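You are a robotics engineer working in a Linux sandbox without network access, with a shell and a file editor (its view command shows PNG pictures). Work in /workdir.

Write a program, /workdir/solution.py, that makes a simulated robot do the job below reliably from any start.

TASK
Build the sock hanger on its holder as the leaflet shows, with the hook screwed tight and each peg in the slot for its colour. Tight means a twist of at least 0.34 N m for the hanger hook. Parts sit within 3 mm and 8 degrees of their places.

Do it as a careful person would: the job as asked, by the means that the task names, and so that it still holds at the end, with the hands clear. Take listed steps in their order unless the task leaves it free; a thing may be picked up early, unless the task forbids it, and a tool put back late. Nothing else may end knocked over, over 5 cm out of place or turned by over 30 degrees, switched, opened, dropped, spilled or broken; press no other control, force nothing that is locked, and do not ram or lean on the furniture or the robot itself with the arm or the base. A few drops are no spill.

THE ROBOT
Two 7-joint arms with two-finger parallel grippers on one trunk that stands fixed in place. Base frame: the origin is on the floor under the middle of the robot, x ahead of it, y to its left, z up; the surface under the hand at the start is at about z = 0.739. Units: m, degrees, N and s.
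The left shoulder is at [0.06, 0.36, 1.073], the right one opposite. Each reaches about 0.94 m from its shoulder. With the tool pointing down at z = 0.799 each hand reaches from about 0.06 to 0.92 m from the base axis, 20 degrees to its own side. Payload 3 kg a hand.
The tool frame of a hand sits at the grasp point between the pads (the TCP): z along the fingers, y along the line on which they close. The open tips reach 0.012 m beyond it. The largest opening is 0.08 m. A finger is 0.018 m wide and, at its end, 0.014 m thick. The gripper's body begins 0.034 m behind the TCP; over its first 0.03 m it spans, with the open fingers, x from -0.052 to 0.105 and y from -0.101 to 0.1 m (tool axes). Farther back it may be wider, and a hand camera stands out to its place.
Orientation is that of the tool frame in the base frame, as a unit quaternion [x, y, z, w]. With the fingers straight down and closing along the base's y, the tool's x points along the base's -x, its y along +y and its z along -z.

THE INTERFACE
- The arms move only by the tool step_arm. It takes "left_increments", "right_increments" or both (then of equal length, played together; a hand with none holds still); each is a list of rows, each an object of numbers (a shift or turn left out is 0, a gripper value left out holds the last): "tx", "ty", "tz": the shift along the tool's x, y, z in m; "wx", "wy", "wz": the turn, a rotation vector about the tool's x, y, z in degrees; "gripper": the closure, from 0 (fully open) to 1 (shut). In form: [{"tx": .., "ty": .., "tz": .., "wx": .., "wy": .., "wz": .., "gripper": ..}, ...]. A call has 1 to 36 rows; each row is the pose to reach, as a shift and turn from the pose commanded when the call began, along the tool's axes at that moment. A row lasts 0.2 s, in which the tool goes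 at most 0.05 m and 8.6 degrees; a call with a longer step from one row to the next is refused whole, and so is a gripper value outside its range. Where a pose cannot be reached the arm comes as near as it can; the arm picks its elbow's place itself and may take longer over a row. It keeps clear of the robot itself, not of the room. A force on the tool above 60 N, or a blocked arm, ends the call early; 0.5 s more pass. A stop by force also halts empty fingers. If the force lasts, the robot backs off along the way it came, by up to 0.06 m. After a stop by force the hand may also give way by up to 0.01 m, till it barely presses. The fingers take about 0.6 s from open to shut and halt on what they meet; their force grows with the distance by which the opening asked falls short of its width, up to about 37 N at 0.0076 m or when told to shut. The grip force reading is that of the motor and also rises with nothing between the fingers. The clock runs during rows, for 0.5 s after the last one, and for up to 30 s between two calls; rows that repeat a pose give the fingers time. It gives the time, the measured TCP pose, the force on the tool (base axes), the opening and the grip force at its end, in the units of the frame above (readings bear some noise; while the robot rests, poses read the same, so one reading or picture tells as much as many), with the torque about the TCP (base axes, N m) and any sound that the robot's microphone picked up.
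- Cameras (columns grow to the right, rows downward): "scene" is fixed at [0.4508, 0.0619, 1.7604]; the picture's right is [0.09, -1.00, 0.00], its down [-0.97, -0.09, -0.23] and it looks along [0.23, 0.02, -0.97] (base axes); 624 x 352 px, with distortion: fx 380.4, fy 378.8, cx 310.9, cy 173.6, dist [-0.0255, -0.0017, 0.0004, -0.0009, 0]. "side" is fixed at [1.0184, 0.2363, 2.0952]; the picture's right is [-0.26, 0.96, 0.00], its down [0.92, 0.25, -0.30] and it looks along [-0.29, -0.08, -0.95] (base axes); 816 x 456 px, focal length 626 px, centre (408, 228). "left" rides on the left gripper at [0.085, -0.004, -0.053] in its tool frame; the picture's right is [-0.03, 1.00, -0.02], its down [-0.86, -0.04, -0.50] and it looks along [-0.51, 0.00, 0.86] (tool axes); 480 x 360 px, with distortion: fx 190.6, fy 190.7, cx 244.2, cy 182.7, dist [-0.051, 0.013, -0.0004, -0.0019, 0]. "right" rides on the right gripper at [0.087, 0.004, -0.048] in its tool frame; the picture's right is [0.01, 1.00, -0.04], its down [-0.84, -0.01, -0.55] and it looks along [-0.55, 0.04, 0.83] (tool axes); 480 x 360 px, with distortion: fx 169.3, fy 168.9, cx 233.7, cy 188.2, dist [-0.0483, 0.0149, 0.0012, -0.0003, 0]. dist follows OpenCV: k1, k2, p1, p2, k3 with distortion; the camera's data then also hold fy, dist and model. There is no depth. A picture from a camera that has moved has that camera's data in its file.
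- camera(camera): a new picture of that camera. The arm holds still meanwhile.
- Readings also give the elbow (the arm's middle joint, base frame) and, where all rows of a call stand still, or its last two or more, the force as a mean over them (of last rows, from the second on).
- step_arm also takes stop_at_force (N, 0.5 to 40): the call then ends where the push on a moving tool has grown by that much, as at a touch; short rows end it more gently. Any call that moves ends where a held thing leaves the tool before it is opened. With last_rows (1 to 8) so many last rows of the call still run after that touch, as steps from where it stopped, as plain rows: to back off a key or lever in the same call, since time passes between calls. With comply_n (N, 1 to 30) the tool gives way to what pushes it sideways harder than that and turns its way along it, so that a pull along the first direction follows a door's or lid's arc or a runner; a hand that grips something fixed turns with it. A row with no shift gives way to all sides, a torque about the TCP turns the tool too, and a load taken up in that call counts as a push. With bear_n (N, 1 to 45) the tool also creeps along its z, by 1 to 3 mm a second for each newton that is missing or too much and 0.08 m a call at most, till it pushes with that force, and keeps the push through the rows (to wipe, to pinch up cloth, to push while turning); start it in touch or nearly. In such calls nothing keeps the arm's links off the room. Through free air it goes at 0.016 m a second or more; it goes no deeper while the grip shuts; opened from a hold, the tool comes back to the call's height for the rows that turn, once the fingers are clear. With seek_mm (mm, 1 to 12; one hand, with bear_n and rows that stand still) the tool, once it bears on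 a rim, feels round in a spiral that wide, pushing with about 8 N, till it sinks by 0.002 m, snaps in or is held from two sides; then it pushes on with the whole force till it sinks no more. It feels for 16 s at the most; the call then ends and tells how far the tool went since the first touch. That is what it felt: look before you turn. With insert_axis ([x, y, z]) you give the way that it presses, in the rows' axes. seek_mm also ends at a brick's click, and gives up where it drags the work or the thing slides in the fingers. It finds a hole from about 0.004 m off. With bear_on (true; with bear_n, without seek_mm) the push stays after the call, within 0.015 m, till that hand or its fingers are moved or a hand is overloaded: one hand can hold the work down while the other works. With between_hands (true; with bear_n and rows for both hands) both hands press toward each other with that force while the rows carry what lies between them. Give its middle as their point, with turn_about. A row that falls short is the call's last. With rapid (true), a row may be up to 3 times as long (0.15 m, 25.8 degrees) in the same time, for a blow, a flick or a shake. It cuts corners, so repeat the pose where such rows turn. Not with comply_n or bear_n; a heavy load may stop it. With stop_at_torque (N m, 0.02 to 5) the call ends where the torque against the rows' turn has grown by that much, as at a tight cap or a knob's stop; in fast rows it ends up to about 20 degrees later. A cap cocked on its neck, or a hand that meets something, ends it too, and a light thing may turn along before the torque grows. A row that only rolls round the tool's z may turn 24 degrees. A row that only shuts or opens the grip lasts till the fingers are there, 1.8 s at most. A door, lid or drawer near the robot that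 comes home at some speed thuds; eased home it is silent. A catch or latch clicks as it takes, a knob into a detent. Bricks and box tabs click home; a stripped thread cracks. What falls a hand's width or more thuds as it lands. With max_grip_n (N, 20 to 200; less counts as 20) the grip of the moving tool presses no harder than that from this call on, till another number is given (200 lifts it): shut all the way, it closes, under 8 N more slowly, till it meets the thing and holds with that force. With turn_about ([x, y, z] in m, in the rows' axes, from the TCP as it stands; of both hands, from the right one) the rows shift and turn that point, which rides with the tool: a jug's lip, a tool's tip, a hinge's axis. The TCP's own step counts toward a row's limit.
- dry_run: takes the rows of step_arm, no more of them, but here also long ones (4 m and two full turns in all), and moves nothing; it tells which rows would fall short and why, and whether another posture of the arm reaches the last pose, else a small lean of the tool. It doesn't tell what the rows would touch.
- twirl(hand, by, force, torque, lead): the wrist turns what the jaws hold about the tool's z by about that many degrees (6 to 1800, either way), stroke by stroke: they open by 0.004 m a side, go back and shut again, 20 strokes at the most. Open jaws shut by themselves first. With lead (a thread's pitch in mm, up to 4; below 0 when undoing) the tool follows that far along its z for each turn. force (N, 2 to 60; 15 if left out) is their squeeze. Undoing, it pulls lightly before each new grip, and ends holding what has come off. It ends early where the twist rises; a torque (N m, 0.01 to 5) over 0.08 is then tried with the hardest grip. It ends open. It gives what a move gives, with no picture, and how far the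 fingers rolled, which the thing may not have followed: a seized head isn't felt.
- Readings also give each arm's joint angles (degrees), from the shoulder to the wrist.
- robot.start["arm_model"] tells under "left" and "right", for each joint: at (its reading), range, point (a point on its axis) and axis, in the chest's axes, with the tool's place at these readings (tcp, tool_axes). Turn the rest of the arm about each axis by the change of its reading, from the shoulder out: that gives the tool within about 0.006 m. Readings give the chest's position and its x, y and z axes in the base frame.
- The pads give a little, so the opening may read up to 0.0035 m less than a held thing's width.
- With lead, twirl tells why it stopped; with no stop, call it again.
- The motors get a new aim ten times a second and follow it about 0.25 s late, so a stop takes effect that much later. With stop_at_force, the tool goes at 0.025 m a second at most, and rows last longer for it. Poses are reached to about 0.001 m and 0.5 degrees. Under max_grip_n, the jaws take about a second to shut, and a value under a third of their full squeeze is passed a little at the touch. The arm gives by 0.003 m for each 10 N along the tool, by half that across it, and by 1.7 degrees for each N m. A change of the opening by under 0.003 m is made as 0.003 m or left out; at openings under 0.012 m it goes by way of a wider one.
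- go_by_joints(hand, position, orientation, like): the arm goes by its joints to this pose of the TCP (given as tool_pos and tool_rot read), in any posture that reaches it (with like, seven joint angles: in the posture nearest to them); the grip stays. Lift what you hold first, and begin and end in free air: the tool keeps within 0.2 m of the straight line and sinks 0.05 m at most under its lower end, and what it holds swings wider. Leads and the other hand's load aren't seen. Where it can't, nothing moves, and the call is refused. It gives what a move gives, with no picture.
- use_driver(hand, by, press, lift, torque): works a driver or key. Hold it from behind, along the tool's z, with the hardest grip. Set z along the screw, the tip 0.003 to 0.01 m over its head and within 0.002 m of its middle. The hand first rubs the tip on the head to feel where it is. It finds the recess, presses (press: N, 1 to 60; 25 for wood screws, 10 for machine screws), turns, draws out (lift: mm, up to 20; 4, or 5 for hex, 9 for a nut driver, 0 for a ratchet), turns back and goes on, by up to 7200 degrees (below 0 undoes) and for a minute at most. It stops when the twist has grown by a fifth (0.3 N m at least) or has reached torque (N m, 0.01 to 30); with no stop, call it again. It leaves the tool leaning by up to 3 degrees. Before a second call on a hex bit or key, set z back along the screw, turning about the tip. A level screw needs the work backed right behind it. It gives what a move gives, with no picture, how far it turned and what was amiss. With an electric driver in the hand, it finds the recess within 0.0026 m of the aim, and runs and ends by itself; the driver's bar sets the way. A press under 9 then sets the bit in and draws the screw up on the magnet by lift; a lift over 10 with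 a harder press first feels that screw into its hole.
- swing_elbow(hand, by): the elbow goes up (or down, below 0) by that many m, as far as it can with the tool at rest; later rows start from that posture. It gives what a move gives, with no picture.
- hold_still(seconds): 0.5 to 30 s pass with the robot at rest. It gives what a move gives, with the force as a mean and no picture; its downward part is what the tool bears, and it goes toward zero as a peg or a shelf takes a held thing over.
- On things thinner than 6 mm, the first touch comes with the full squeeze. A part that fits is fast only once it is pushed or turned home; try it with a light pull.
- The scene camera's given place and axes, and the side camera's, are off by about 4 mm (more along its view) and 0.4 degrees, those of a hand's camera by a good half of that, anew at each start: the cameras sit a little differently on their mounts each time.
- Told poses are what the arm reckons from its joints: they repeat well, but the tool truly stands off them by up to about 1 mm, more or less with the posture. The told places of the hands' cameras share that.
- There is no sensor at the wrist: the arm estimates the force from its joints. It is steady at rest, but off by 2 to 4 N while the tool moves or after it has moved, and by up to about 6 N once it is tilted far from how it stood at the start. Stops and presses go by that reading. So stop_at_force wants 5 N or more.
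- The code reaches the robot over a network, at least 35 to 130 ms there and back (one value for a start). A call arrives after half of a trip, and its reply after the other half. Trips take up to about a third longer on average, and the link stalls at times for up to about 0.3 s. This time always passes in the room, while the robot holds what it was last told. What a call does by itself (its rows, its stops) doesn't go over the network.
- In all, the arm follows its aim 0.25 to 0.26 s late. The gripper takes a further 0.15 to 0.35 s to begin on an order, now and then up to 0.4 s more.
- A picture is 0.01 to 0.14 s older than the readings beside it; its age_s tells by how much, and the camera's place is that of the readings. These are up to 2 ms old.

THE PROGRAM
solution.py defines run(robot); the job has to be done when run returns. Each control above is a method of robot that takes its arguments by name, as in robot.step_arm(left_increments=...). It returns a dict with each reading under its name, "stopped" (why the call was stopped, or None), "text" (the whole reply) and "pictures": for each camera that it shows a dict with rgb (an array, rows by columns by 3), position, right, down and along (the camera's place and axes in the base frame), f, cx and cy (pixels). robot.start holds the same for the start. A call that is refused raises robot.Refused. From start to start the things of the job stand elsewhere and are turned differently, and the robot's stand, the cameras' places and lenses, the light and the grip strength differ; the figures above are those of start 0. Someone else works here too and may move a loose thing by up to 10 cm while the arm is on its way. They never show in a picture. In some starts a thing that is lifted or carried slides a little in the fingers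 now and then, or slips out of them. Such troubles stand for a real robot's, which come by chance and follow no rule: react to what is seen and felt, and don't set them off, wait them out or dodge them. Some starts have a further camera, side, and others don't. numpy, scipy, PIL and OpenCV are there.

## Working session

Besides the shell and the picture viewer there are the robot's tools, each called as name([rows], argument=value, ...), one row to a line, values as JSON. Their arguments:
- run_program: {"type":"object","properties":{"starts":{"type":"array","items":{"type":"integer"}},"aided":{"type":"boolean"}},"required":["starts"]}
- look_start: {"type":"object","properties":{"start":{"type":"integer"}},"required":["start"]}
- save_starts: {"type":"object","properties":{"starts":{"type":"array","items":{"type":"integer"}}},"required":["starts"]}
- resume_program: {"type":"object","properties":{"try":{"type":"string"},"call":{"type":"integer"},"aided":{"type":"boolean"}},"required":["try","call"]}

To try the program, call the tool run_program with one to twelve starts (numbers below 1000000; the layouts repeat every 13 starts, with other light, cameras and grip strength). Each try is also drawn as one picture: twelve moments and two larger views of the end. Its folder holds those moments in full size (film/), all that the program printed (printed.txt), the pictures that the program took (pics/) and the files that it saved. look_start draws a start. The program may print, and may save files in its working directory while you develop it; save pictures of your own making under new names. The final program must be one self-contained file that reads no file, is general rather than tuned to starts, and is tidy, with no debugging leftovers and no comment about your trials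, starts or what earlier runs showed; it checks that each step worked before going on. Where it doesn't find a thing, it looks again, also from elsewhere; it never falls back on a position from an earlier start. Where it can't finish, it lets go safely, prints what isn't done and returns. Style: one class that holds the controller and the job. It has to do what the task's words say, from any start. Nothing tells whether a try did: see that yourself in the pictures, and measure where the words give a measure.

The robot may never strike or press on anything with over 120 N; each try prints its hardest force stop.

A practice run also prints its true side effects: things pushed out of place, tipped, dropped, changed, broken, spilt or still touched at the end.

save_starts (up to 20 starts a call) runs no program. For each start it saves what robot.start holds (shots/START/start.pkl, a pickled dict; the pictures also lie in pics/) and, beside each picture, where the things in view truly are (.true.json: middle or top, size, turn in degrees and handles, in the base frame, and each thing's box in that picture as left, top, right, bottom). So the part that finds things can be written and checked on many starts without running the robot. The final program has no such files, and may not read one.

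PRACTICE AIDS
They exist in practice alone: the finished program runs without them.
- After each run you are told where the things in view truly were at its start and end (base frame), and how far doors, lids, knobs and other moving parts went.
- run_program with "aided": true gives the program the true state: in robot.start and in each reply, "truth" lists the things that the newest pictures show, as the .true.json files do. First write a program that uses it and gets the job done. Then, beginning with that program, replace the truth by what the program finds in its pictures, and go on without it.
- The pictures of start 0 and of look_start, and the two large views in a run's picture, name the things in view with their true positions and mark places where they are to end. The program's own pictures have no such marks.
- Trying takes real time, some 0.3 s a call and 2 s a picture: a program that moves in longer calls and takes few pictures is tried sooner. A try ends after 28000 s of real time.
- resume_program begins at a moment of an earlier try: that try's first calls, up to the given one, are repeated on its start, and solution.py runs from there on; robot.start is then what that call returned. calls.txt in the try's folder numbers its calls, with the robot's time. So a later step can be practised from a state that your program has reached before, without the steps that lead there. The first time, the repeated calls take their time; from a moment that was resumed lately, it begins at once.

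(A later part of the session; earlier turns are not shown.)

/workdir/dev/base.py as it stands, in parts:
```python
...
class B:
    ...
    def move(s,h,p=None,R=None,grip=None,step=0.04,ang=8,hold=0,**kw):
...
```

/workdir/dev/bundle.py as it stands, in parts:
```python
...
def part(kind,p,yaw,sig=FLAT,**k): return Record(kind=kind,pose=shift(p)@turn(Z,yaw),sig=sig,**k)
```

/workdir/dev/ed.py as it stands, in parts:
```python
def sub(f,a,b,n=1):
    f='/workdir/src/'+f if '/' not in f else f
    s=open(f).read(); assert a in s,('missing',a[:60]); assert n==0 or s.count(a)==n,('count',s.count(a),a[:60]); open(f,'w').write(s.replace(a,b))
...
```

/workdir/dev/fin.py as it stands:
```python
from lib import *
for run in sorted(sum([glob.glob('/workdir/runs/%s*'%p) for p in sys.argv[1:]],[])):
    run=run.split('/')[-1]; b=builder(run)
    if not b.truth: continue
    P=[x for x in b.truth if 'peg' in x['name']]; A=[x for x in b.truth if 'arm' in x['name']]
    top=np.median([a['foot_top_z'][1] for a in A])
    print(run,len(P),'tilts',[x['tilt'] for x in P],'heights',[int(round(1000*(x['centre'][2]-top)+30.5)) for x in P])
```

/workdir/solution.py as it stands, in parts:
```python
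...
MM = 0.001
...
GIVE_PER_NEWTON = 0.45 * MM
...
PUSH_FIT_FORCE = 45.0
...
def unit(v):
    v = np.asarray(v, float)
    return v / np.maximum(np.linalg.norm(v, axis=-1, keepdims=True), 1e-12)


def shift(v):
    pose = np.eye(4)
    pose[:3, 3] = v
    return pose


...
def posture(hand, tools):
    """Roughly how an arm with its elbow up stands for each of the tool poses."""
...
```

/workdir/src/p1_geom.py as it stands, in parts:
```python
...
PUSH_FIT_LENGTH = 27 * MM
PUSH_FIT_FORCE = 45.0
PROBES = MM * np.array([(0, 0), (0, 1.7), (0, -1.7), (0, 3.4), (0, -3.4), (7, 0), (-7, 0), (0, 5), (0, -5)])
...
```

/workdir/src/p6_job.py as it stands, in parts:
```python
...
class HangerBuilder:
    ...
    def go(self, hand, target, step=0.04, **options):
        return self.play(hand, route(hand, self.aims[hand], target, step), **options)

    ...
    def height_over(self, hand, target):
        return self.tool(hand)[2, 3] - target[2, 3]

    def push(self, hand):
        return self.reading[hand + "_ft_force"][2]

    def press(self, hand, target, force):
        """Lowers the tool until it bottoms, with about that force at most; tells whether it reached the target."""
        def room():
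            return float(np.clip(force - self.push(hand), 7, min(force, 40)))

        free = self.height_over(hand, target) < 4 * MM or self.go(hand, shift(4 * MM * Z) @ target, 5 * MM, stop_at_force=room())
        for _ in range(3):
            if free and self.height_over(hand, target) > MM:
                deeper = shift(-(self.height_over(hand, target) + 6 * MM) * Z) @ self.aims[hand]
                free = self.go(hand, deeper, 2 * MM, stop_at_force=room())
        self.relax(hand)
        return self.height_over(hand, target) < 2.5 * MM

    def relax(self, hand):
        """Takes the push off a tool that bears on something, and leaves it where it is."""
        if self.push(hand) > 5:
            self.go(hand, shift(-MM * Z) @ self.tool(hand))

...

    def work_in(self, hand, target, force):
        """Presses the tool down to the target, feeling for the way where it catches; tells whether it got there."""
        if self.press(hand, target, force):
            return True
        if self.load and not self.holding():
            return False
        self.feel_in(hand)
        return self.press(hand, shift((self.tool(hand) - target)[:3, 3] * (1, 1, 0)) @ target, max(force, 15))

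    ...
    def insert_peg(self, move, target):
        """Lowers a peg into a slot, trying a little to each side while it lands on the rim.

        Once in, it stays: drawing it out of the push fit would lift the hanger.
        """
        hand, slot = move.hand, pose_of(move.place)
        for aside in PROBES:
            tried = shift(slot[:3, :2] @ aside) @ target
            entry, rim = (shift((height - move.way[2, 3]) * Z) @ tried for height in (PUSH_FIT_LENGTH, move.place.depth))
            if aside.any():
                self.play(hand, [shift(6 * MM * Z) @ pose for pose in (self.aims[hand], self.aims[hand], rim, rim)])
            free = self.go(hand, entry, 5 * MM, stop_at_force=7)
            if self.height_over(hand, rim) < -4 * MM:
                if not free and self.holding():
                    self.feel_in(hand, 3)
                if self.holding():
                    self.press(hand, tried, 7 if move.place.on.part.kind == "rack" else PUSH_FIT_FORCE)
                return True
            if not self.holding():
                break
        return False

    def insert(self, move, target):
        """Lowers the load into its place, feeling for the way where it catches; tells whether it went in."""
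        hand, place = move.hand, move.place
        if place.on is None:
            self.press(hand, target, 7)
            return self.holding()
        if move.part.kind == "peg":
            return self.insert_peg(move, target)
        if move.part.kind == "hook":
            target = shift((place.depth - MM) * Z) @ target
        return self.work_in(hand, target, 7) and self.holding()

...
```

```bash
cd /workdir && cp -r src src_v025 && cat > /tmp/e.py <<'EOF'
exec(open('/workdir/dev/ed.py').read())
s=open(J).read()
a=s.index("    def press(self"); b=s.index("    def relax(self")
s=s[:a]+'''    def press(self, hand, target, force=0.0):
        """Lowers the tool until it touches, then pushes with the force; tells whether it reached the target."""
        free = self.height_over(hand, target) < 4 * MM or self.go(hand, shift(4 * MM * Z) @ target, 5 * MM, stop_at_force=7)
        for _ in range(3):
            if free and self.height_over(hand, target) > MM:
                deeper = shift(-(self.height_over(hand, target) + 6 * MM) * Z) @ self.aims[hand]
                free = self.go(hand, deeper, 2 * MM, stop_at_force=7)
        if force:
            self.bear_down(hand, target, force)
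        self.relax(hand)
        return self.height_over(hand, target) < 2.5 * MM

    def bear_down(self, hand, target, force):
        """Builds the push up in short strokes, and keeps it straight although the loaded arm gives outward."""
        inward = unit((posture(hand, target).shoulder - target[:3, 3]) * (1, 1, 0))
        for _ in range(16):
            stroke = min(5 * MM, GIVE_PER_NEWTON * (force - self.push(hand)), self.height_over(hand, target) + 4 * MM)
            height = (self.aims[hand] - target)[2, 3] - stroke
            aim = shift(height * Z + GIVE_PER_NEWTON / 3 * (self.push(hand) + 3) * inward) @ target
            if stroke < 1.5 * MM or not self.go(hand, aim, 3 * MM, stop_at_force=25):
                return

'''+s[b:]
open(J,'w').write(s)
sub(J,"def work_in(self, hand, target, force):","def work_in(self, hand, target, force=0.0):")
sub(J,'''self.press(hand, tried, 7 if move.place.on.part.kind == "rack" else PUSH_FIT_FORCE)''','''self.press(hand, tried, 0 if move.place.on.part.kind == "rack" else PUSH_FIT_FORCE)''')
sub(J,"self.press(hand, target, 7)","self.press(hand, target)")
sub(J,"self.work_in(hand, target, 7)","self.work_in(hand, target)")
EOF
python3 /tmp/e.py && grep -n "press(\|work_in(" src/p6_job.py && cat src/p*.py dev/debug.py > solution.py && python3 -c "import solution"
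```

```text
Traceback (most recent call last):
  File "/tmp/e.py", line 2, in <module>
    s=open(J).read()
      ~~~~^^^
FileNotFoundError: [Errno 2] No such file or directory: 'p6_job.py'
```

```bash
cd /workdir && cat dev/ed.py; (cd src && python3 /tmp/e.py) && grep -n "press(\|work_in(" src/p6_job.py && cat src/p*.py dev/debug.py > solution.py && python3 -c "import solution"
```

```text
def sub(f,a,b,n=1):
    f='/workdir/src/'+f if '/' not in f else f
    s=open(f).read(); assert a in s,('missing',a[:60]); assert n==0 or s.count(a)==n,('count',s.count(a),a[:60]); open(f,'w').write(s.replace(a,b))
def between(f,a,b,new):
    f='/workdir/src/'+f if '/' not in f else f
    s=open(f).read(); i=s.index(a); j=s.index(b,i+1); open(f,'w').write(s[:i]+new+s[j:])
G,S,V,F,P,J='p1_geom.py p2_shapes.py p3_vision.py p4_find.py p5_plan.py p6_job.py'.split()
61:    def press(self, hand, target, force=0.0):
95:    def work_in(self, hand, target, force=0.0):
97:        if self.press(hand, target, force):
102:        return self.press(hand, shift((self.tool(hand) - target)[:3, 3] * (1, 1, 0)) @ target, max(force, 15))
140:            with suppress(self.robot.Refused):
517:                    self.press(hand, tried, 0 if move.place.on.part.kind == "rack" else PUSH_FIT_FORCE)
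527:            self.press(hand, target)
533:        return self.work_in(hand, target) and self.holding()
630:            self.work_in(hand, target, PUSH_FIT_FORCE)
```

```bash
cd /workdir && sed -i 's/^PUSH_FIT_FORCE = 45.0/PUSH_FIT_FORCE = 48.0/' src/p1_geom.py && cat src/p*.py dev/debug.py > solution.py
```

```text
(no output)
```

run_program(starts=[17,22,24,29,34,0,12,25], aided=true)

```text
start 17: the program ran to its end; ended at 1061 s after 591 calls; force stops 0; side effects: none; picture: runs/026_start17/film.png
truly, at the start (base frame, m): hanger hub middle [0.623, 0.379, 0.761], turned 153.0 degrees; hanger arm middle [0.55, 0.267, 0.746], turned 84.0 degrees; hanger arm middle [0.728, 0.228, 0.746], turned -125.0 degrees; hanger arm middle [0.766, 0.1, 0.746], turned -83.0 degrees; hanger arm middle [0.819, 0.314, 0.746], turned -85.0 degrees; hanger peg middle [0.662, -0.227, 0.782], turned 78.0 degrees; hanger peg middle [0.688, -0.323, 0.782], turned -105.0 degrees; hanger peg middle [0.811, -0.234, 0.782], turned 75.0 degrees; hanger peg middle [0.707, -0.237, 0.782], turned -99.0 degrees; hanger peg middle [0.822, -0.192, 0.782], turned 75.0 degrees; hanger peg middle [0.653, -0.27, 0.782], turned 78.0 degrees; hanger peg middle [0.834, -0.149, 0.782], turned 75.0 degrees; hanger peg middle [0.866, -0.204, 0.782], turned 75.0 degrees; hanger peg middle [0.697, -0.28, 0.782], turned 78.0 degrees; hanger peg middle [0.878, -0.161, 0.782], turned 75.0 degrees; hanger peg middle [0.643, -0.313, 0.782], turned 78.0 degrees
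truly, at the end (base frame, m): hanger hub middle [0.721, 0.039, 0.824], turned 138.0 degrees; hanger arm middle [0.772, 0.104, 0.826], turned 53.0 degrees; hanger arm middle [0.668, -0.023, 0.826], turned -131.0 degrees; hanger arm middle [0.783, -0.013, 0.807], turned -40.0 degrees; hanger arm middle [0.661, 0.092, 0.844], turned 139.0 degrees; hanger peg middle [0.755, 0.088, 0.807], turned 53.0 degrees; hanger peg middle [0.679, -0.003, 0.807], turned 48.0 degrees; hanger peg middle [0.675, 0.08, 0.82], turned 140.0 degrees; hanger peg middle [0.762, 0.004, 0.794], turned -37.0 degrees; hanger peg middle [0.651, 0.101, 0.828], turned -41.0 degrees; hanger peg middle [0.788, -0.017, 0.787], turned -40.0 degrees; hanger peg middle [0.658, -0.027, 0.808], turned 49.0 degrees; hanger peg middle [0.775, 0.114, 0.807], turned 53.0 degrees; hanger peg middle [0.697, -0.28, 0.782], turned 78.0 degrees; hanger peg middle [0.812, -0.037, 0.784], turned 140.0 degrees; hanger peg middle [0.643, -0.313, 0.782], turned 78.0 degrees
The hanger isn't finished: the hanger has come off its holder. Parts not in place: red peg of arm 2, red peg of arm 3, red peg of arm 4.

start 22: the program ran to its end; ended at 1205 s after 715 calls; force stops 1, the hardest at 71 N; side effects: none; picture: runs/026_start22/film.png
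truly, at the start (base frame, m): hanger hub middle [0.9, 0.151, 0.756], turned 5.0 degrees; hanger arm middle [0.772, 0.18, 0.742], turned -43.0 degrees; hanger arm middle [0.605, -0.141, 0.742], turned 42.0 degrees; hanger arm middle [0.859, -0.046, 0.742], turned -89.0 degrees; hanger arm middle [0.752, -0.178, 0.742], turned 65.0 degrees; hanger peg middle [0.563, -0.265, 0.777], turned 94.0 degrees; hanger peg middle [0.613, -0.348, 0.777], turned -85.0 degrees; hanger peg middle [0.803, -0.385, 0.777], turned 80.0 degrees; hanger peg middle [0.608, -0.262, 0.777], turned 93.0 degrees; hanger peg middle [0.81, -0.343, 0.777], turned -102.0 degrees; hanger peg middle [0.566, -0.308, 0.777], turned 94.0 degrees; hanger peg middle [0.862, -0.309, 0.777], turned 80.0 degrees; hanger peg middle [0.854, -0.351, 0.777], turned 80.0 degrees; hanger peg middle [0.61, -0.305, 0.777], turned 94.0 degrees; hanger peg middle [0.847, -0.393, 0.777], turned 80.0 degrees; hanger peg middle [0.569, -0.351, 0.777], turned 94.0 degrees
truly, at the end (base frame, m): hanger hub middle [0.702, -0.098, 0.806], turned 40.0 degrees; hanger arm middle [0.651, -0.036, 0.808], turned 129.0 degrees; hanger arm middle [0.753, -0.159, 0.808], turned -50.0 degrees; hanger arm middle [0.64, -0.149, 0.808], turned -140.0 degrees; hanger arm middle [0.764, -0.047, 0.808], turned 39.0 degrees; hanger peg middle [0.665, -0.054, 0.789], turned 128.0 degrees; hanger peg middle [0.657, -0.135, 0.789], turned -139.0 degrees; hanger peg middle [0.739, -0.142, 0.791], turned -52.0 degrees; hanger peg middle [0.747, -0.061, 0.789], turned 40.0 degrees; hanger peg middle [0.633, -0.155, 0.79], turned -144.0 degrees; hanger peg middle [0.759, -0.167, 0.789], turned 129.0 degrees; hanger peg middle [0.771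, -0.041, 0.789], turned 39.0 degrees; hanger peg middle [0.645, -0.029, 0.789], turned 130.0 degrees; hanger peg middle [0.779, -0.191, 0.789], turned 130.0 degrees; hanger peg middle [0.795, -0.021, 0.789], turned 40.0 degrees; hanger peg middle [0.609, -0.175, 0.789], turned 38.0 degrees

start 24: the program ran to its end; ended at 616 s after 259 calls; force stops 0; side effects: none; picture: runs/026_start24/film.png
truly, at the start (base frame, m): hanger hub middle [0.889, 0.288, 0.766], turned 89.0 degrees; hanger arm middle [0.684, -0.07, 0.751], turned 43.0 degrees; hanger arm middle [0.688, 0.132, 0.751], turned -95.0 degrees; hanger arm middle [0.871, -0.064, 0.751], turned 18.0 degrees; hanger arm middle [0.588, 0.045, 0.751], turned -90.0 degrees; hanger peg middle [0.593, -0.258, 0.787], turned 74.0 degrees; hanger peg middle [0.625, -0.312, 0.787], turned 74.0 degrees; hanger peg middle [0.815, -0.384, 0.787], turned 59.0 degrees; hanger peg middle [0.637, -0.27, 0.787], turned 74.0 degrees; hanger peg middle [0.754, -0.398, 0.787], turned 59.0 degrees; hanger peg middle [0.581, -0.299, 0.787], turned 74.0 degrees; hanger peg middle [0.798, -0.323, 0.787], turned 59.0 degrees; hanger peg middle [0.776, -0.36, 0.787], turned 59.0 degrees; hanger peg middle [0.613, -0.354, 0.787], turned 74.0 degrees; hanger peg middle [0.793, -0.421, 0.787], turned 59.0 degrees; hanger peg middle [0.569, -0.341, 0.787], turned 74.0 degrees
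truly, at the end (base frame, m): hanger hub middle [0.73, -0.073, 0.817], turned 42.0 degrees; hanger arm middle [0.625, -0.101, 0.751], turned 59.0 degrees; hanger arm middle [0.676, -0.012, 0.818], turned 132.0 degrees; hanger arm middle [0.783, -0.134, 0.818], turned -48.0 degrees; hanger arm middle [0.669, -0.127, 0.818], turned -138.0 degrees; hanger peg middle [0.593, -0.258, 0.787], turned 74.0 degrees; hanger peg middle [0.625, -0.312, 0.787], turned 74.0 degrees; hanger peg middle [0.815, -0.384, 0.787], turned 59.0 degrees; hanger peg middle [0.637, -0.27, 0.787], turned 74.0 degrees; hanger peg middle [0.754, -0.398, 0.787], turned 59.0 degrees; hanger peg middle [0.581, -0.299, 0.787], turned 74.0 degrees; hanger peg middle [0.798, -0.323, 0.787], turned 59.0 degrees; hanger peg middle [0.776, -0.36, 0.787], turned 59.0 degrees; hanger peg middle [0.613, -0.354, 0.787], turned 74.0 degrees; hanger peg middle [0.793, -0.421, 0.787], turned 59.0 degrees; hanger peg middle [0.569, -0.341, 0.787], turned 74.0 degrees
The hanger isn't finished: no white arm can be brought to its seat. Parts not in place: arm 1, hook, yellow peg of arm 1, yellow peg of arm 2, yellow peg of arm 3, yellow peg of arm 4, blue peg of arm 1, blue peg of arm 2, blue peg of arm 3, blue peg of arm 4, red peg of arm 1, red peg of arm 2, red peg of arm 3, red peg of arm 4.

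start 29: the program ran to its end; ended at 1249 s after 685 calls; force stops 0; side effects: none; picture: runs/026_start29/film.png
truly, at the start (base frame, m): hanger hub middle [0.835, 0.515, 0.758], turned -158.0 degrees; hanger arm middle [0.884, 0.251, 0.742], turned -165.0 degrees; hanger arm middle [0.635, 0.142, 0.742], turned 175.0 degrees; hanger arm middle [0.669, 0.292, 0.742], turned 12.0 degrees; hanger arm middle [0.784, 0.345, 0.742], turned -76.0 degrees; hanger peg middle [0.603, -0.166, 0.78], turned 74.0 degrees; hanger peg middle [0.624, -0.265, 0.78], turned 74.0 degrees; hanger peg middle [0.804, -0.192, 0.78], turned 59.0 degrees; hanger peg middle [0.636, -0.222, 0.78], turned 74.0 degrees; hanger peg middle [0.781, -0.23, 0.78], turned -119.0 degrees; hanger peg middle [0.591, -0.209, 0.78], turned 74.0 degrees; hanger peg middle [0.828, -0.153, 0.78], turned 59.0 degrees; hanger peg middle [0.821, -0.255, 0.78], turned 59.0 degrees; hanger peg middle [0.648, -0.178, 0.78], turned 74.0 degrees; hanger peg middle [0.868, -0.178, 0.78], turned 59.0 degrees; hanger peg middle [0.578, -0.252, 0.78], turned 74.0 degrees
truly, at the end (base frame, m): hanger hub middle [0.719, 0.074, 0.811], turned 44.0 degrees; hanger arm middle [0.661, 0.135, 0.812], turned 134.0 degrees; hanger arm middle [0.78, 0.132, 0.812], turned 43.0 degrees; hanger arm middle [0.658, 0.015, 0.812], turned -136.0 degrees; hanger arm middle [0.778, 0.012, 0.812], turned -46.0 degrees; hanger peg middle [0.763, 0.115, 0.792], turned -136.0 degrees; hanger peg middle [0.677, 0.118, 0.793], turned 133.0 degrees; hanger peg middle [0.761, 0.029, 0.793], turned 134.0 degrees; hanger peg middle [0.675, 0.031, 0.792], turned -136.0 degrees; hanger peg middle [0.784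, 0.005, 0.792], turned -46.0 degrees; hanger peg middle [0.788, 0.138, 0.793], turned 44.0 degrees; hanger peg middle [0.654, 0.142, 0.793], turned -46.0 degrees; hanger peg middle [0.651, 0.008, 0.792], turned 44.0 degrees; hanger peg middle [0.812, 0.161, 0.793], turned 44.0 degrees; hanger peg middle [0.631, 0.166, 0.793], turned 136.0 degrees; hanger peg middle [0.808, -0.019, 0.793], turned -46.0 degrees

start 34: the program ran to its end; ended at 1531 s after 896 calls; force stops 0; side effects: none; picture: runs/026_start34/film.png
truly, at the start (base frame, m): hanger hub middle [0.654, 0.255, 0.775], turned -6.0 degrees; hanger arm middle [0.545, 0.13, 0.76], turned 96.0 degrees; hanger arm middle [0.575, 0.397, 0.76], turned -35.0 degrees; hanger arm middle [0.844, 0.493, 0.76], turned -129.0 degrees; hanger arm middle [0.819, 0.221, 0.76], turned -140.0 degrees; hanger peg middle [0.651, -0.129, 0.796], turned 105.0 degrees; hanger peg middle [0.695, -0.118, 0.796], turned 105.0 degrees; hanger peg middle [0.789, -0.058, 0.796], turned 89.0 degrees; hanger peg middle [0.673, -0.034, 0.796], turned 105.0 degrees; hanger peg middle [0.788, -0.102, 0.796], turned 89.0 degrees; hanger peg middle [0.684, -0.076, 0.796], turned 105.0 degrees; hanger peg middle [0.834, -0.016, 0.796], turned 89.0 degrees; hanger peg middle [0.833, -0.102, 0.796], turned 89.0 degrees; hanger peg middle [0.64, -0.087, 0.796], turned -73.0 degrees; hanger peg middle [0.789, -0.015, 0.796], turned 89.0 degrees; hanger peg middle [0.629, -0.046, 0.796], turned 105.0 degrees
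truly, at the end (base frame, m): hanger hub middle [0.702, 0.162, 0.826], turned -39.0 degrees; hanger arm middle [0.753, 0.225, 0.827], turned 51.0 degrees; hanger arm middle [0.765, 0.111, 0.827], turned -39.0 degrees; hanger arm middle [0.638, 0.213, 0.827], turned 141.0 degrees; hanger arm middle [0.651, 0.099, 0.827], turned -129.0 degrees; hanger peg middle [0.747, 0.125, 0.808], turned 143.0 degrees; hanger peg middle [0.656, 0.199, 0.808], turned 142.0 degrees; hanger peg middle [0.739, 0.207, 0.808], turned 50.0 degrees; hanger peg middle [0.665, 0.117, 0.809], turned 51.0 degrees; hanger peg middle [0.645, 0.092, 0.808], turned 52.0 degrees; hanger peg middle [0.772, 0.106, 0.808], turned -38.0 degrees; hanger peg middle [0.759, 0.232, 0.808], turned 50.0 degrees; hanger peg middle [0.631, 0.219, 0.808], turned 140.0 degrees; hanger peg middle [0.606, 0.239, 0.808], turned -40.0 degrees; hanger peg middle [0.797, 0.086, 0.809], turned 141.0 degrees; hanger peg middle [0.779, 0.257, 0.809], turned 51.0 degrees

start 0: the program ran to its end; ended at 1104 s after 641 calls; force stops 0; side effects: none; picture: runs/026_start0/film.png
truly, at the start (base frame, m): hanger hub middle [0.749, 0.234, 0.765], turned -135.0 degrees; hanger arm middle [0.534, 0.34, 0.75], turned -63.0 degrees; hanger arm middle [0.687, 0.351, 0.75], turned -71.0 degrees; hanger arm middle [0.811, 0.422, 0.75], turned -56.0 degrees; hanger arm middle [0.625, 0.178, 0.75], turned 76.0 degrees; hanger peg middle [0.604, -0.134, 0.786], turned 95.0 degrees; hanger peg middle [0.652, -0.173, 0.786], turned 95.0 degrees; hanger peg middle [0.814, -0.14, 0.786], turned 97.0 degrees; hanger peg middle [0.645, -0.087, 0.786], turned -86.0 degrees; hanger peg middle [0.853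, -0.091, 0.786], turned 97.0 degrees; hanger peg middle [0.6, -0.091, 0.786], turned 95.0 degrees; hanger peg middle [0.803, -0.054, 0.786], turned 97.0 degrees; hanger peg middle [0.859, -0.134, 0.786], turned 97.0 degrees; hanger peg middle [0.649, -0.13, 0.786], turned 95.0 degrees; hanger peg middle [0.848, -0.049, 0.786], turned -79.0 degrees; hanger peg middle [0.608, -0.177, 0.786], turned 92.0 degrees
truly, at the end (base frame, m): hanger hub middle [0.704, 0.1, 0.815], turned -130.0 degrees; hanger arm middle [0.766, 0.049, 0.817], turned -40.0 degrees; hanger arm middle [0.643, 0.152, 0.817], turned 140.0 degrees; hanger arm middle [0.652, 0.039, 0.817], turned -130.0 degrees; hanger arm middle [0.757, 0.161, 0.817], turned 50.0 degrees; hanger peg middle [0.667, 0.056, 0.798], turned 50.0 degrees; hanger peg middle [0.749, 0.063, 0.798], turned 140.0 degrees; hanger peg middle [0.66, 0.137, 0.798], turned 139.0 degrees; hanger peg middle [0.742, 0.144, 0.798], turned 49.0 degrees; hanger peg middle [0.776, 0.041, 0.799], turned 140.0 degrees; hanger peg middle [0.763, 0.169, 0.798], turned 49.0 degrees; hanger peg middle [0.636, 0.158, 0.798], turned 141.0 degrees; hanger peg middle [0.646, 0.031, 0.798], turned 50.0 degrees; hanger peg middle [0.612, 0.178, 0.798], turned 140.0 degrees; hanger peg middle [0.798, 0.023, 0.8], turned -38.0 degrees; hanger peg middle [0.784, 0.193, 0.798], turned 48.0 degrees

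start 12: the program ran to its end; ended at 1252 s after 702 calls; force stops 0; side effects: none; picture: runs/026_start12/film.png
truly, at the start (base frame, m): hanger hub middle [0.783, -0.118, 0.763], turned 97.0 degrees; hanger arm middle [0.596, 0.189, 0.747], turned -89.0 degrees; hanger arm middle [0.901, 0.244, 0.747], turned 146.0 degrees; hanger arm middle [0.883, 0.369, 0.747], turned -156.0 degrees; hanger arm middle [0.672, -0.065, 0.747], turned 121.0 degrees; hanger peg middle [0.813, -0.317, 0.785], turned 96.0 degrees; hanger peg middle [0.679, -0.314, 0.785], turned 93.0 degrees; hanger peg middle [0.854, -0.223, 0.785], turned 98.0 degrees; hanger peg middle [0.806, -0.226, 0.785], turned 96.0 degrees; hanger peg middle [0.676, -0.268, 0.785], turned 92.0 degrees; hanger peg middle [0.681, -0.359, 0.785], turned 93.0 degrees; hanger peg middle [0.86, -0.313, 0.785], turned 94.0 degrees; hanger peg middle [0.726, -0.311, 0.785], turned -83.0 degrees; hanger peg middle [0.729, -0.356, 0.785], turned 93.0 degrees; hanger peg middle [0.857, -0.268, 0.785], turned 94.0 degrees; hanger peg middle [0.81, -0.272, 0.785], turned -86.0 degrees
truly, at the end (base frame, m): hanger hub middle [0.762, -0.009, 0.816], turned 47.0 degrees; hanger arm middle [0.825, -0.067, 0.817], turned -43.0 degrees; hanger arm middle [0.819, 0.054, 0.817], turned 49.0 degrees; hanger arm middle [0.704, -0.071, 0.817], turned -133.0 degrees; hanger arm middle [0.7, 0.048, 0.817], turned 138.0 degrees; hanger peg middle [0.804, 0.036, 0.798], turned -130.0 degrees; hanger peg middle [0.721, -0.054, 0.798], turned -132.0 degrees; hanger peg middle [0.807, -0.051, 0.798], turned 140.0 degrees; hanger peg middle [0.717, 0.032, 0.798], turned -41.0 degrees; hanger peg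 middle [0.826, 0.062, 0.798], turned 45.0 degrees; hanger peg middle [0.692, 0.054, 0.798], turned -42.0 degrees; hanger peg middle [0.832, -0.074, 0.798], turned 138.0 degrees; hanger peg middle [0.698, -0.078, 0.798], turned -130.0 degrees; hanger peg middle [0.848, 0.087, 0.798], turned -132.0 degrees; hanger peg middle [0.857, -0.096, 0.798], turned 137.0 degrees; hanger peg middle [0.675, -0.103, 0.798], turned -133.0 degrees

start 25: the program ran to its end; ended at 1236 s after 710 calls; force stops 0; side effects: none; picture: runs/026_start25/film.png
truly, at the start (base frame, m): hanger hub middle [0.783, -0.118, 0.763], turned 97.0 degrees; hanger arm middle [0.596, 0.189, 0.747], turned -89.0 degrees; hanger arm middle [0.901, 0.245, 0.747], turned 146.0 degrees; hanger arm middle [0.883, 0.369, 0.747], turned -156.0 degrees; hanger arm middle [0.672, -0.065, 0.747], turned 121.0 degrees; hanger peg middle [0.813, -0.317, 0.785], turned 96.0 degrees; hanger peg middle [0.679, -0.313, 0.785], turned 93.0 degrees; hanger peg middle [0.854, -0.222, 0.785], turned 98.0 degrees; hanger peg middle [0.806, -0.226, 0.785], turned 96.0 degrees; hanger peg middle [0.676, -0.268, 0.785], turned 92.0 degrees; hanger peg middle [0.681, -0.359, 0.785], turned 93.0 degrees; hanger peg middle [0.86, -0.313, 0.785], turned 94.0 degrees; hanger peg middle [0.726, -0.311, 0.785], turned -83.0 degrees; hanger peg middle [0.729, -0.356, 0.785], turned 93.0 degrees; hanger peg middle [0.857, -0.268, 0.785], turned 94.0 degrees; hanger peg middle [0.81, -0.271, 0.785], turned -86.0 degrees
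truly, at the end (base frame, m): hanger hub middle [0.762, -0.01, 0.816], turned 139.0 degrees; hanger arm middle [0.826, -0.067, 0.817], turned -41.0 degrees; hanger arm middle [0.699, 0.046, 0.817], turned 138.0 degrees; hanger arm middle [0.706, -0.073, 0.817], turned -132.0 degrees; hanger arm middle [0.819, 0.053, 0.817], turned 48.0 degrees; hanger peg middle [0.803, 0.036, 0.798], turned 49.0 degrees; hanger peg middle [0.722, -0.056, 0.798], turned -132.0 degrees; hanger peg middle [0.809, -0.051, 0.798], turned 142.0 degrees; hanger peg middle [0.717, 0.031, 0.798], turned 140.0 degrees; hanger peg middle [0.826, 0.061, 0.798], turned 46.0 degrees; hanger peg middle [0.699, -0.081, 0.798], turned 48.0 degrees; hanger peg middle [0.834, -0.073, 0.798], turned 139.0 degrees; hanger peg middle [0.692, 0.053, 0.798], turned 142.0 degrees; hanger peg middle [0.848, 0.086, 0.798], turned -133.0 degrees; hanger peg middle [0.859, -0.095, 0.798], turned 138.0 degrees; hanger peg middle [0.677, -0.106, 0.798], turned -133.0 degrees
```

```bash
cd /workdir && dev/st runs/026_*; cd dev; OMP_NUM_THREADS=1 python3 tl.py 2 026;  OMP_NUM_THREADS=1 python3 fin.py 026; cd ..; grep -n "insert_peg move\|^ *search\|^ *inspect" runs/026_start17/log.txt | cut -c1-60 | tail -8; wc -l runs/026_start{17,24}/log.txt; grep -n "STOP" runs/026_start22/log.txt | grep -v "changed\|torque" | cut -c1-250
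```

```text
6_start0 huL2 arL6 arL1 arL1 arL0 hoL13t94> hoL0 peL4 peR4 peL3 peL2 peR10 push peR6 peR5 peL0 peR8 peR3 peL0 peL0 swin swin swin
_start12 huR12 arL18> arL5 arL7 arL5 arL5 hoL18t94> hoL4 peR18 push peR6 peR4 peR2 peL9 feel peR4 peR1 peR0 peR14 push peR6 peR0 peR0 swin swin swin swin swin swin swin
_start17 arL12> huL0 arL2 arL1 arL0 arL0 hoL14t94> hoL0 peR7 peL6 peR5 peR3 peR10 push peR5 peR3 peR2 peR13 push peR8 !sit:1381 S@77
_start22 arR35> S@14 arR44> S@20 huL7 arR4 arL2 arL1 arR1 hoL15t94> hoR2 peR3 peR3 peR2 peR2 peR5 peR4 peR1 peR0 peR3 peR1 peR0 peR0 swin swin swin swin
_start24 arL8> SLIP !tra:116 !del:117 S@14 LOST huL4 arR14 feel arR2 arL1 S@66
_start25 huR32> S@14 huR2 arL16> arL7 arL7 arL5 arL5 hoL18t94> hoL4 peR11 push peR6 peR2 peR2 peL11 peR6 peR1 peR0 peR14 push peR5 peR0 peR0 swin swin
_start29 huL2 arL1 arL1 arL6 arL1 hoL26t94> hoL12t94> !con:432 !con:447 S@34 hoL15t94> hoL0 peR5 peR3 peR2 peL2 peR5 peR3 peL1 peR0 peR4 peR4 peL3 peR2 swin swin swin swin
_start34 huL3 feel arL3 arL3 arL2 arL0 !con:330 !con:347 S@29 arL27t179> arL12t90> arL0 hoL19t93> hoL0 !con:599 !con:616 S@45 hoL0 peL6 peL4 peL2 peL2 peL9 push feel peR7 push peL2 peR0 peR6 peL5 peL0 peL0 swin swin swin swin swin swin swin swin
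74 [55 18  1]
/026_start0 1200 r r4 gy 90.0 gt 150.0 F 23.2 dev [-0.3  0.8 -5.6] true [-0.5 -0.9  0.9]  [2, 2]
026_start34 1260 l b1 gy 60.0 gt 150.0 F 32.4 dev [-0.   1.2 -3.1] true [ 0.1  0.2 -1.2] Pf [2, 0]
026_start0 11 tilts [0, 1, 0, 0, 6, 0, 0, 0, 0, 2, 0] heights [1, 1, 1, 1, 2, 1, 1, 1, 1, 3, 1]
026_start12 11 tilts [0, 0, 1, 0, 0, 0, 0, 0, 0, 0, 1] heights [0, 0, 0, 0, 0, 0, 0, 0, 0, 0, 0]
026_start17 11 tilts [13, 13, 13, 13, 13, 9, 13, 13, 0, 14, 0] heights [-2, -2, 10, -15, 18, -22, -1, -2, -27, -25, -27]
026_start22 11 tilts [0, 0, 1, 0, 1, 1, 0, 0, 1, 0, 1] heights [1, 1, 3, 1, 2, 1, 1, 1, 1, 1, 1]
026_start24 11 tilts [0, 0, 0, 0, 0, 0, 0, 0, 0, 0, 0] heights [-11, -11, -11, -11, -11, -11, -11, -11, -11, -11, -11]
026_start25 11 tilts [0, 0, 1, 0, 0, 0, 0, 0, 0, 0, 0] heights [0, 0, 0, 0, 0, 0, 0, 0, 0, 0, 0]
026_start29 11 tilts [0, 1, 0, 0, 0, 1, 0, 0, 1, 1, 0] heights [-1, 0, 0, -1, -1, 0, 0, -1, 0, 0, 0]
026_start34 11 tilts [1, 0, 0, 1, 0, 0, 0, 0, 0, 1, 0] heights [1, 1, 1, 2, 1, 1, 1, 1, 1, 2, 2]
1018:        insert_peg move[5.4 right peg/blue(803.8 -24.3 
1084:        insert_peg move[3.2 right peg/blue(675.3 -41.0 
1150:        insert_peg move[1.5 right peg/blue(660.7 90.2 9
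1184:  inspect
1230:        insert_peg move[13.4 right peg/red(801.0 131.7 
1327:        insert_peg move[8.4 right peg/red(831.0 -42.9 9
1382:    search peg/red(830.8 -43.0 832.0|y144.3 t1.0)
1420:  inspect
  1457 runs/026_start17/log.txt
   665 runs/026_start24/log.txt
  2122 total
794:              #331  r 2r  {'stop_at_force': 25} [ 656.  -135.3  833.5] F [-3.2, -2.6, 2.8] Tz 0.09 w17.2/50 q [ 10  31  10 121   8   7 -29] t660 STOP stopped in row 2 (right hand): the force on the tool passed its limit at 71 N (the readings are 
```

```bash
cd /workdir && sed -n 1327p runs/026_start17/log.txt; dev/ln 026_start17 1328 1365 150; echo; dev/ln 026_start22 783 800 150
```

```text
        insert_peg move[8.4 right peg/red(831.0 -42.9 914.7|y143.8 t0.1) grip(0.0 0.0 16.2|y90.0 t150.0) end(830.9 -42.7 835.0|y144.1 t0.0) final=red peg of arm 4] (830.9 -42.7 851.2|y-125.9 t150.0)
 #552 r 13r {'saf': 7} [831.1 -43.4 869.3] F [-2.9, 0.5, 2.0] Tz 0.09 w17.7/38 t982 
 #553 r 3r {'saf': 7} [831.1 -43.4 865.9] F [-2.7, 0.5, 2.6] Tz 0.11 w17.7/38 t983 STOP r3 force
 bear_down right (830.9 -42.7 851.2|y-125.9 t150.0) 48
 #554 r 2r {'saf': 25} [830.9 -43.4 865.8] F [-2.8, -0.1, 9.4] Tz 0.11 w17.7/38 t984 
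 #555 r 2r {'saf': 25} [830.7 -43.2 865.7] F [-3.7, -0.9, 15.8] Tz 0.13 w17.7/38 t985 
 #556 r 2r {'saf': 25} [830.5 -42.8 863.8] F [-1.4, 2.4, 20.1] Tz -0.05 w17.7/38 t986 
 #557 r 2r {'saf': 25} [830.2 -42.7 858.9] F [-1.0, 2.1, 20.0] Tz 0.02 w17.7/38 t987 
 #558 r 2r {'saf': 25} [830.4 -42.9 853.4] F [-0.2, 2.2, 19.6] Tz -0.02 w17.7/38 t988 
 #559 r 2r {'saf': 25} [830.3 -43. 849.5] F [-0.4, 1.8, 20.6] Tz 0.13 w17.7/38 t989 
 #560 r 1r {'saf': 25} [830.5 -43.2 848.7] F [-0.7, 1.8, 22.1] Tz 0.11 w17.7/38 t990 
 #561 r 1r [830.5 -43.1 848.2] F [-1.6, 0.9, 4.1] Tz 0.11 w17.7/38 t990 
 =press True 
 =insert_peg True 
 =insert True 
 =deliver True 
 #562 r 1r g27 [832. -45.6 848.2] F [2.2, -1.9, 3.6] Tz -0.1 w27.0/0 t992 
 #563 r 4r [830.4 -42.6 891.6] F [1.6, 0.9, -0.8] Tz 0.17 w27.6/0 t993 
 PIC 74 right
 height_in_place peg/red(830.8 -43.0 832.0|y144.3 t1.0) red peg of arm 4 view74
 refit arm 0.29 n88 /8 d [0. 0. 0.] [-0. 0. -0.] (796.9 -18.1 803.4|y-35.9 t0.0) TRUE d[ 0.1 0.1 38.3] y-37.0 t10
 refit peg 0.32 n29 /8 d [0. 0. 0.] [-0. 0. -0.] (830.8 -43.0 832.0|y144.3 t1.0) TRUE d[ 0.7 -1.3 44.8] y143.0 t10
 look_at [ 0.8309 -0.0427 0.826 ] 0.16 0
 travel right (800.7 -42.7 894.4|y180.0 t170.0) 0.08
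 #565 r 12r g80 [800.3 -42. 894.4] F [0.2, 0.2, 1.2] Tz 0.02 w80.1/0 t997 
 PIC 75 right
 height_in_place peg/red(830.8 -43.0 832.0|y144.3 t1.0) red peg of arm 4 view75
 refit arm 0.43 n138 /8 d [0. 0. 0.] [-0. 0. -0.] (796.9 -18.1 803.4|y-35.9 t0.0) TRUE d[-13.9 5.1 -7.7] y-40.0 t13
 refit peg 0.40 n33 /8 d [0. 0. 0.] [-0. 0. -0.] (830.8 -43.0 832.0|y144.3 t1.0) TRUE d[-19.3 5.7 -17.2] y140.0 t14
 refit arm 0.43 n138 /8 d [0. 0. 0.] [-0. 0. -0.] (796.9 -18.1 803.4|y-35.9 t0.0) TRUE d[-13.9 5.1 -7.7] y-40.0 t13
 look_at [ 0.8309 -0.0427 0.826 ] 0.16 60
 travel right (818.1 -64.9 910.9|y-120.0 t160.0) 0.08
 #567 r 10r g80 [817.9 -64.2 910.7] F [-1.8, -0.6, 1.1] Tz 0.11 w80.1/0 t1000 

 bear_down right (656.4 -135.1 834.8|y-140.8 t160.0) 48
 #321 r 2r {'saf': 25} [ 656.4 -135. 859.5] F [0.0, 1.0, 7.6] Tz 0.14 w16.8/50 t651 
 #322 r 2r {'saf': 25} [ 656.2 -135.1 859.1] F [-0.9, 1.3, 15.6] Tz 0.14 w16.8/50 t652 
 #323 r 2r {'saf': 25} [ 655.6 -135.1 854.2] F [1.5, 1.0, 14.3] Tz 0.08 w16.8/50 t653 
 #324 r 2r {'saf': 25} [ 655.6 -135. 849.6] F [1.3, 0.2, 15.7] Tz 0.18 w16.8/50 t654 
 #325 r 2r {'saf': 25} [ 655.6 -135.2 844.2] F [1.7, 0.8, 14.7] Tz 0.08 w16.8/50 t654 
 #326 r 2r {'saf': 25} [ 655.8 -135.2 839.4] F [2.5, 0.9, 16.2] Tz 0.09 w16.8/50 t656 
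 #327 r 2r {'saf': 25} [ 656. -135.1 835. ] F [-0.8, 0.6, 16.3] Tz 0.06 w16.8/50 t656 
 #328 r 2r {'saf': 25} [ 656. -135.1 835. ] F [-4.0, -0.5, 24.8] Tz 0.07 w16.8/50 t657 
 #329 r 2r {'saf': 25} [ 656. -135.1 835. ] F [-4.1, -0.2, 31.8] Tz 0.07 w16.8/50 t658 
 #330 r 2r {'saf': 25} [ 656. -135.2 834.9] F [-0.9, 1.6, 38.1] Tz 0.09 w16.8/50 t659 
 #331 r 2r {'saf': 25} [ 656. -135.3 833.5] F [-3.2, -2.6, 2.8] Tz 0.09 w17.2/50 t660 STOP stopped in row 2 (right hand): the force on the tool passed
 =press True 
 =insert_peg True 
 =insert True 
 =deliver True 
 #332 r 1r g27 [ 655.8 -135.3 833.3] F [0.8, -1.7, -1.5] Tz 0.24 w27.1/0 t662 {'stops so far': '1, the hardest at 71 N'}
```

```bash
cd /workdir && grep -n -A14 "^def finger_boxes" src/*.py; grep -n -A6 "^def new_part" src/*.py; grep -h "insert_peg move" runs/02[456]_*/log.txt | grep "of arm" | sed -E 's/.*move\[([0-9.]+) .*grip\([^|]*\|y(-?[0-9]+)\.0 t([0-9]+).*final=(\w+).*/\2 \3 \4/' | awk '{y=$1<0?-$1:$1; if(y>90)y=180-y; c[y" "$2" "($3=="yellow"?"in":"out")]++} END{for(k in c)print k,c[k]}' | sort -n; dev/ln 026_start24 95 200 150 | grep -v "^ *#\|PIC"
```

```text
src/p2_shapes.py:231:def finger_boxes(opening):
src/p2_shapes.py-232-    """The two fingers in the tool frame."""
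src/p2_shapes.py-233-    boxes = []
src/p2_shapes.py-234-    for side in (-1, 1):
src/p2_shapes.py-235-        for half, inner, outer, back, front in ((9, 0, 14, -8, 11), (9.5, 3, 19, -20, -8), (11, 4, 26, -36, -20)):
src/p2_shapes.py-236-            ys = sorted((side * (opening / MM / 2 + inner), side * (opening / MM / 2 + outer)))
src/p2_shapes.py-237-            boxes.append([(-half, ys[0], back), (half, ys[1], front)])
src/p2_shapes.py-238-    return MM * np.array(boxes)
src/p2_shapes.py-239-
src/p2_shapes.py-240-
src/p2_shapes.py-241-def grown(boxes, margin):
src/p2_shapes.py-242-    return boxes + margin * np.array([[-1], [1]])
src/p2_shapes.py-243-
src/p2_shapes.py-244-
src/p2_shapes.py:200:def new_part(kind, pose, colour=None, carrier=None):
src/p2_shapes.py-201-    return Record(kind=kind, pose=pose, colour=colour, carrier=carrier)
src/p2_shapes.py-202-
src/p2_shapes.py-203-
src/p2_shapes.py-204-def is_upright(part):
src/p2_shapes.py-205-    return angle_between(part.pose[:3, 2], Z) < 2.5
src/p2_shapes.py-206-
-0 160 in 2
-0 170 out 2
-0 180 out 30
0 160 in 1
0 160 out 2
0 170 in 6
0 170 out 5
0 180 in 1
0 180 out 75
15 140 out 2
15 150 out 1
15 160 in 1
15 160 out 3
15 170 in 7
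15 170 out 7
15 180 out 1
30 140 out 4
30 150 in 4
30 150 out 7
30 160 in 5
30 160 out 19
30 170 in 5
30 170 out 11
30 180 in 31
45 140 out 6
45 150 in 1
45 150 out 3
45 160 in 3
45 160 out 14
45 170 in 12
45 170 out 5
45 180 in 23
60 150 out 3
60 160 in 5
60 160 out 6
60 170 in 2
75 160 out 1
90 150 out 13
 refit arm 1.00 n166 /10 d [ 0.2 0.4 -0. ] [ 0. -0. 0.] (684.2 -69.1 739.3|y43.5 t0.0) TRUE d[-0.2 -0.9 0.5] y43.0 t0
 travel left (720.1 292.8 797.5|y60.0 t170.0)
 =travel False 
 =deliver False 
 search arm/white(685.0 -64.3 830.8|y43.6 t0.4)
 look_at [ 0.685 -0.0643 0.7393] 0.3 -70
 travel left (662.8 -3.2 949.1|y110.0 t180.0) 0.08
 look_at [ 0.685 -0.0643 0.7393] 0.3 70
 travel left (643.2 -114.1 949.1|y-130.0 t180.0) 0.08
 look_at [ 0.616 -0.07 0.7453] 0.16 -110
 travel left (614.3 -74.7 833.9|y70.0 t180.0) 0.08
 look_at [ 0.616 -0.07 0.7453] 0.16 0
 travel left (621.0 -70.0 833.9|y180.0 t180.0) 0.08
 look_at [ 0.616 -0.07 0.7453] 0.16 110
 travel left (612.8 -66.2 833.9|y-50.0 t180.0) 0.08
 look_at [0.67 0.008 0.7453] 0.16 -110
 travel left (659.6 -20.5 845.6|y70.0 t180.0) 0.08
 look_at [0.67 0.008 0.7453] 0.16 0
 travel left (675.0 8.0 833.9|y180.0 t180.0) 0.08
 look_at [0.67 0.008 0.7453] 0.16 110
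 travel left (666.8 11.8 833.9|y-50.0 t180.0) 0.08
 look_at [ 0.526 -0.184 0.7453] 0.16 -110
 travel left (532.1 -167.2 817.9|y70.0 t180.0) 0.08
 look_at [ 0.526 -0.184 0.7453] 0.16 0
 travel left (531.0 -184.0 833.9|y180.0 t180.0) 0.08
 look_at [ 0.526 -0.184 0.7453] 0.16 110
 travel left (524.3 -179.3 833.9|y-70.0 t180.0) 0.08
```

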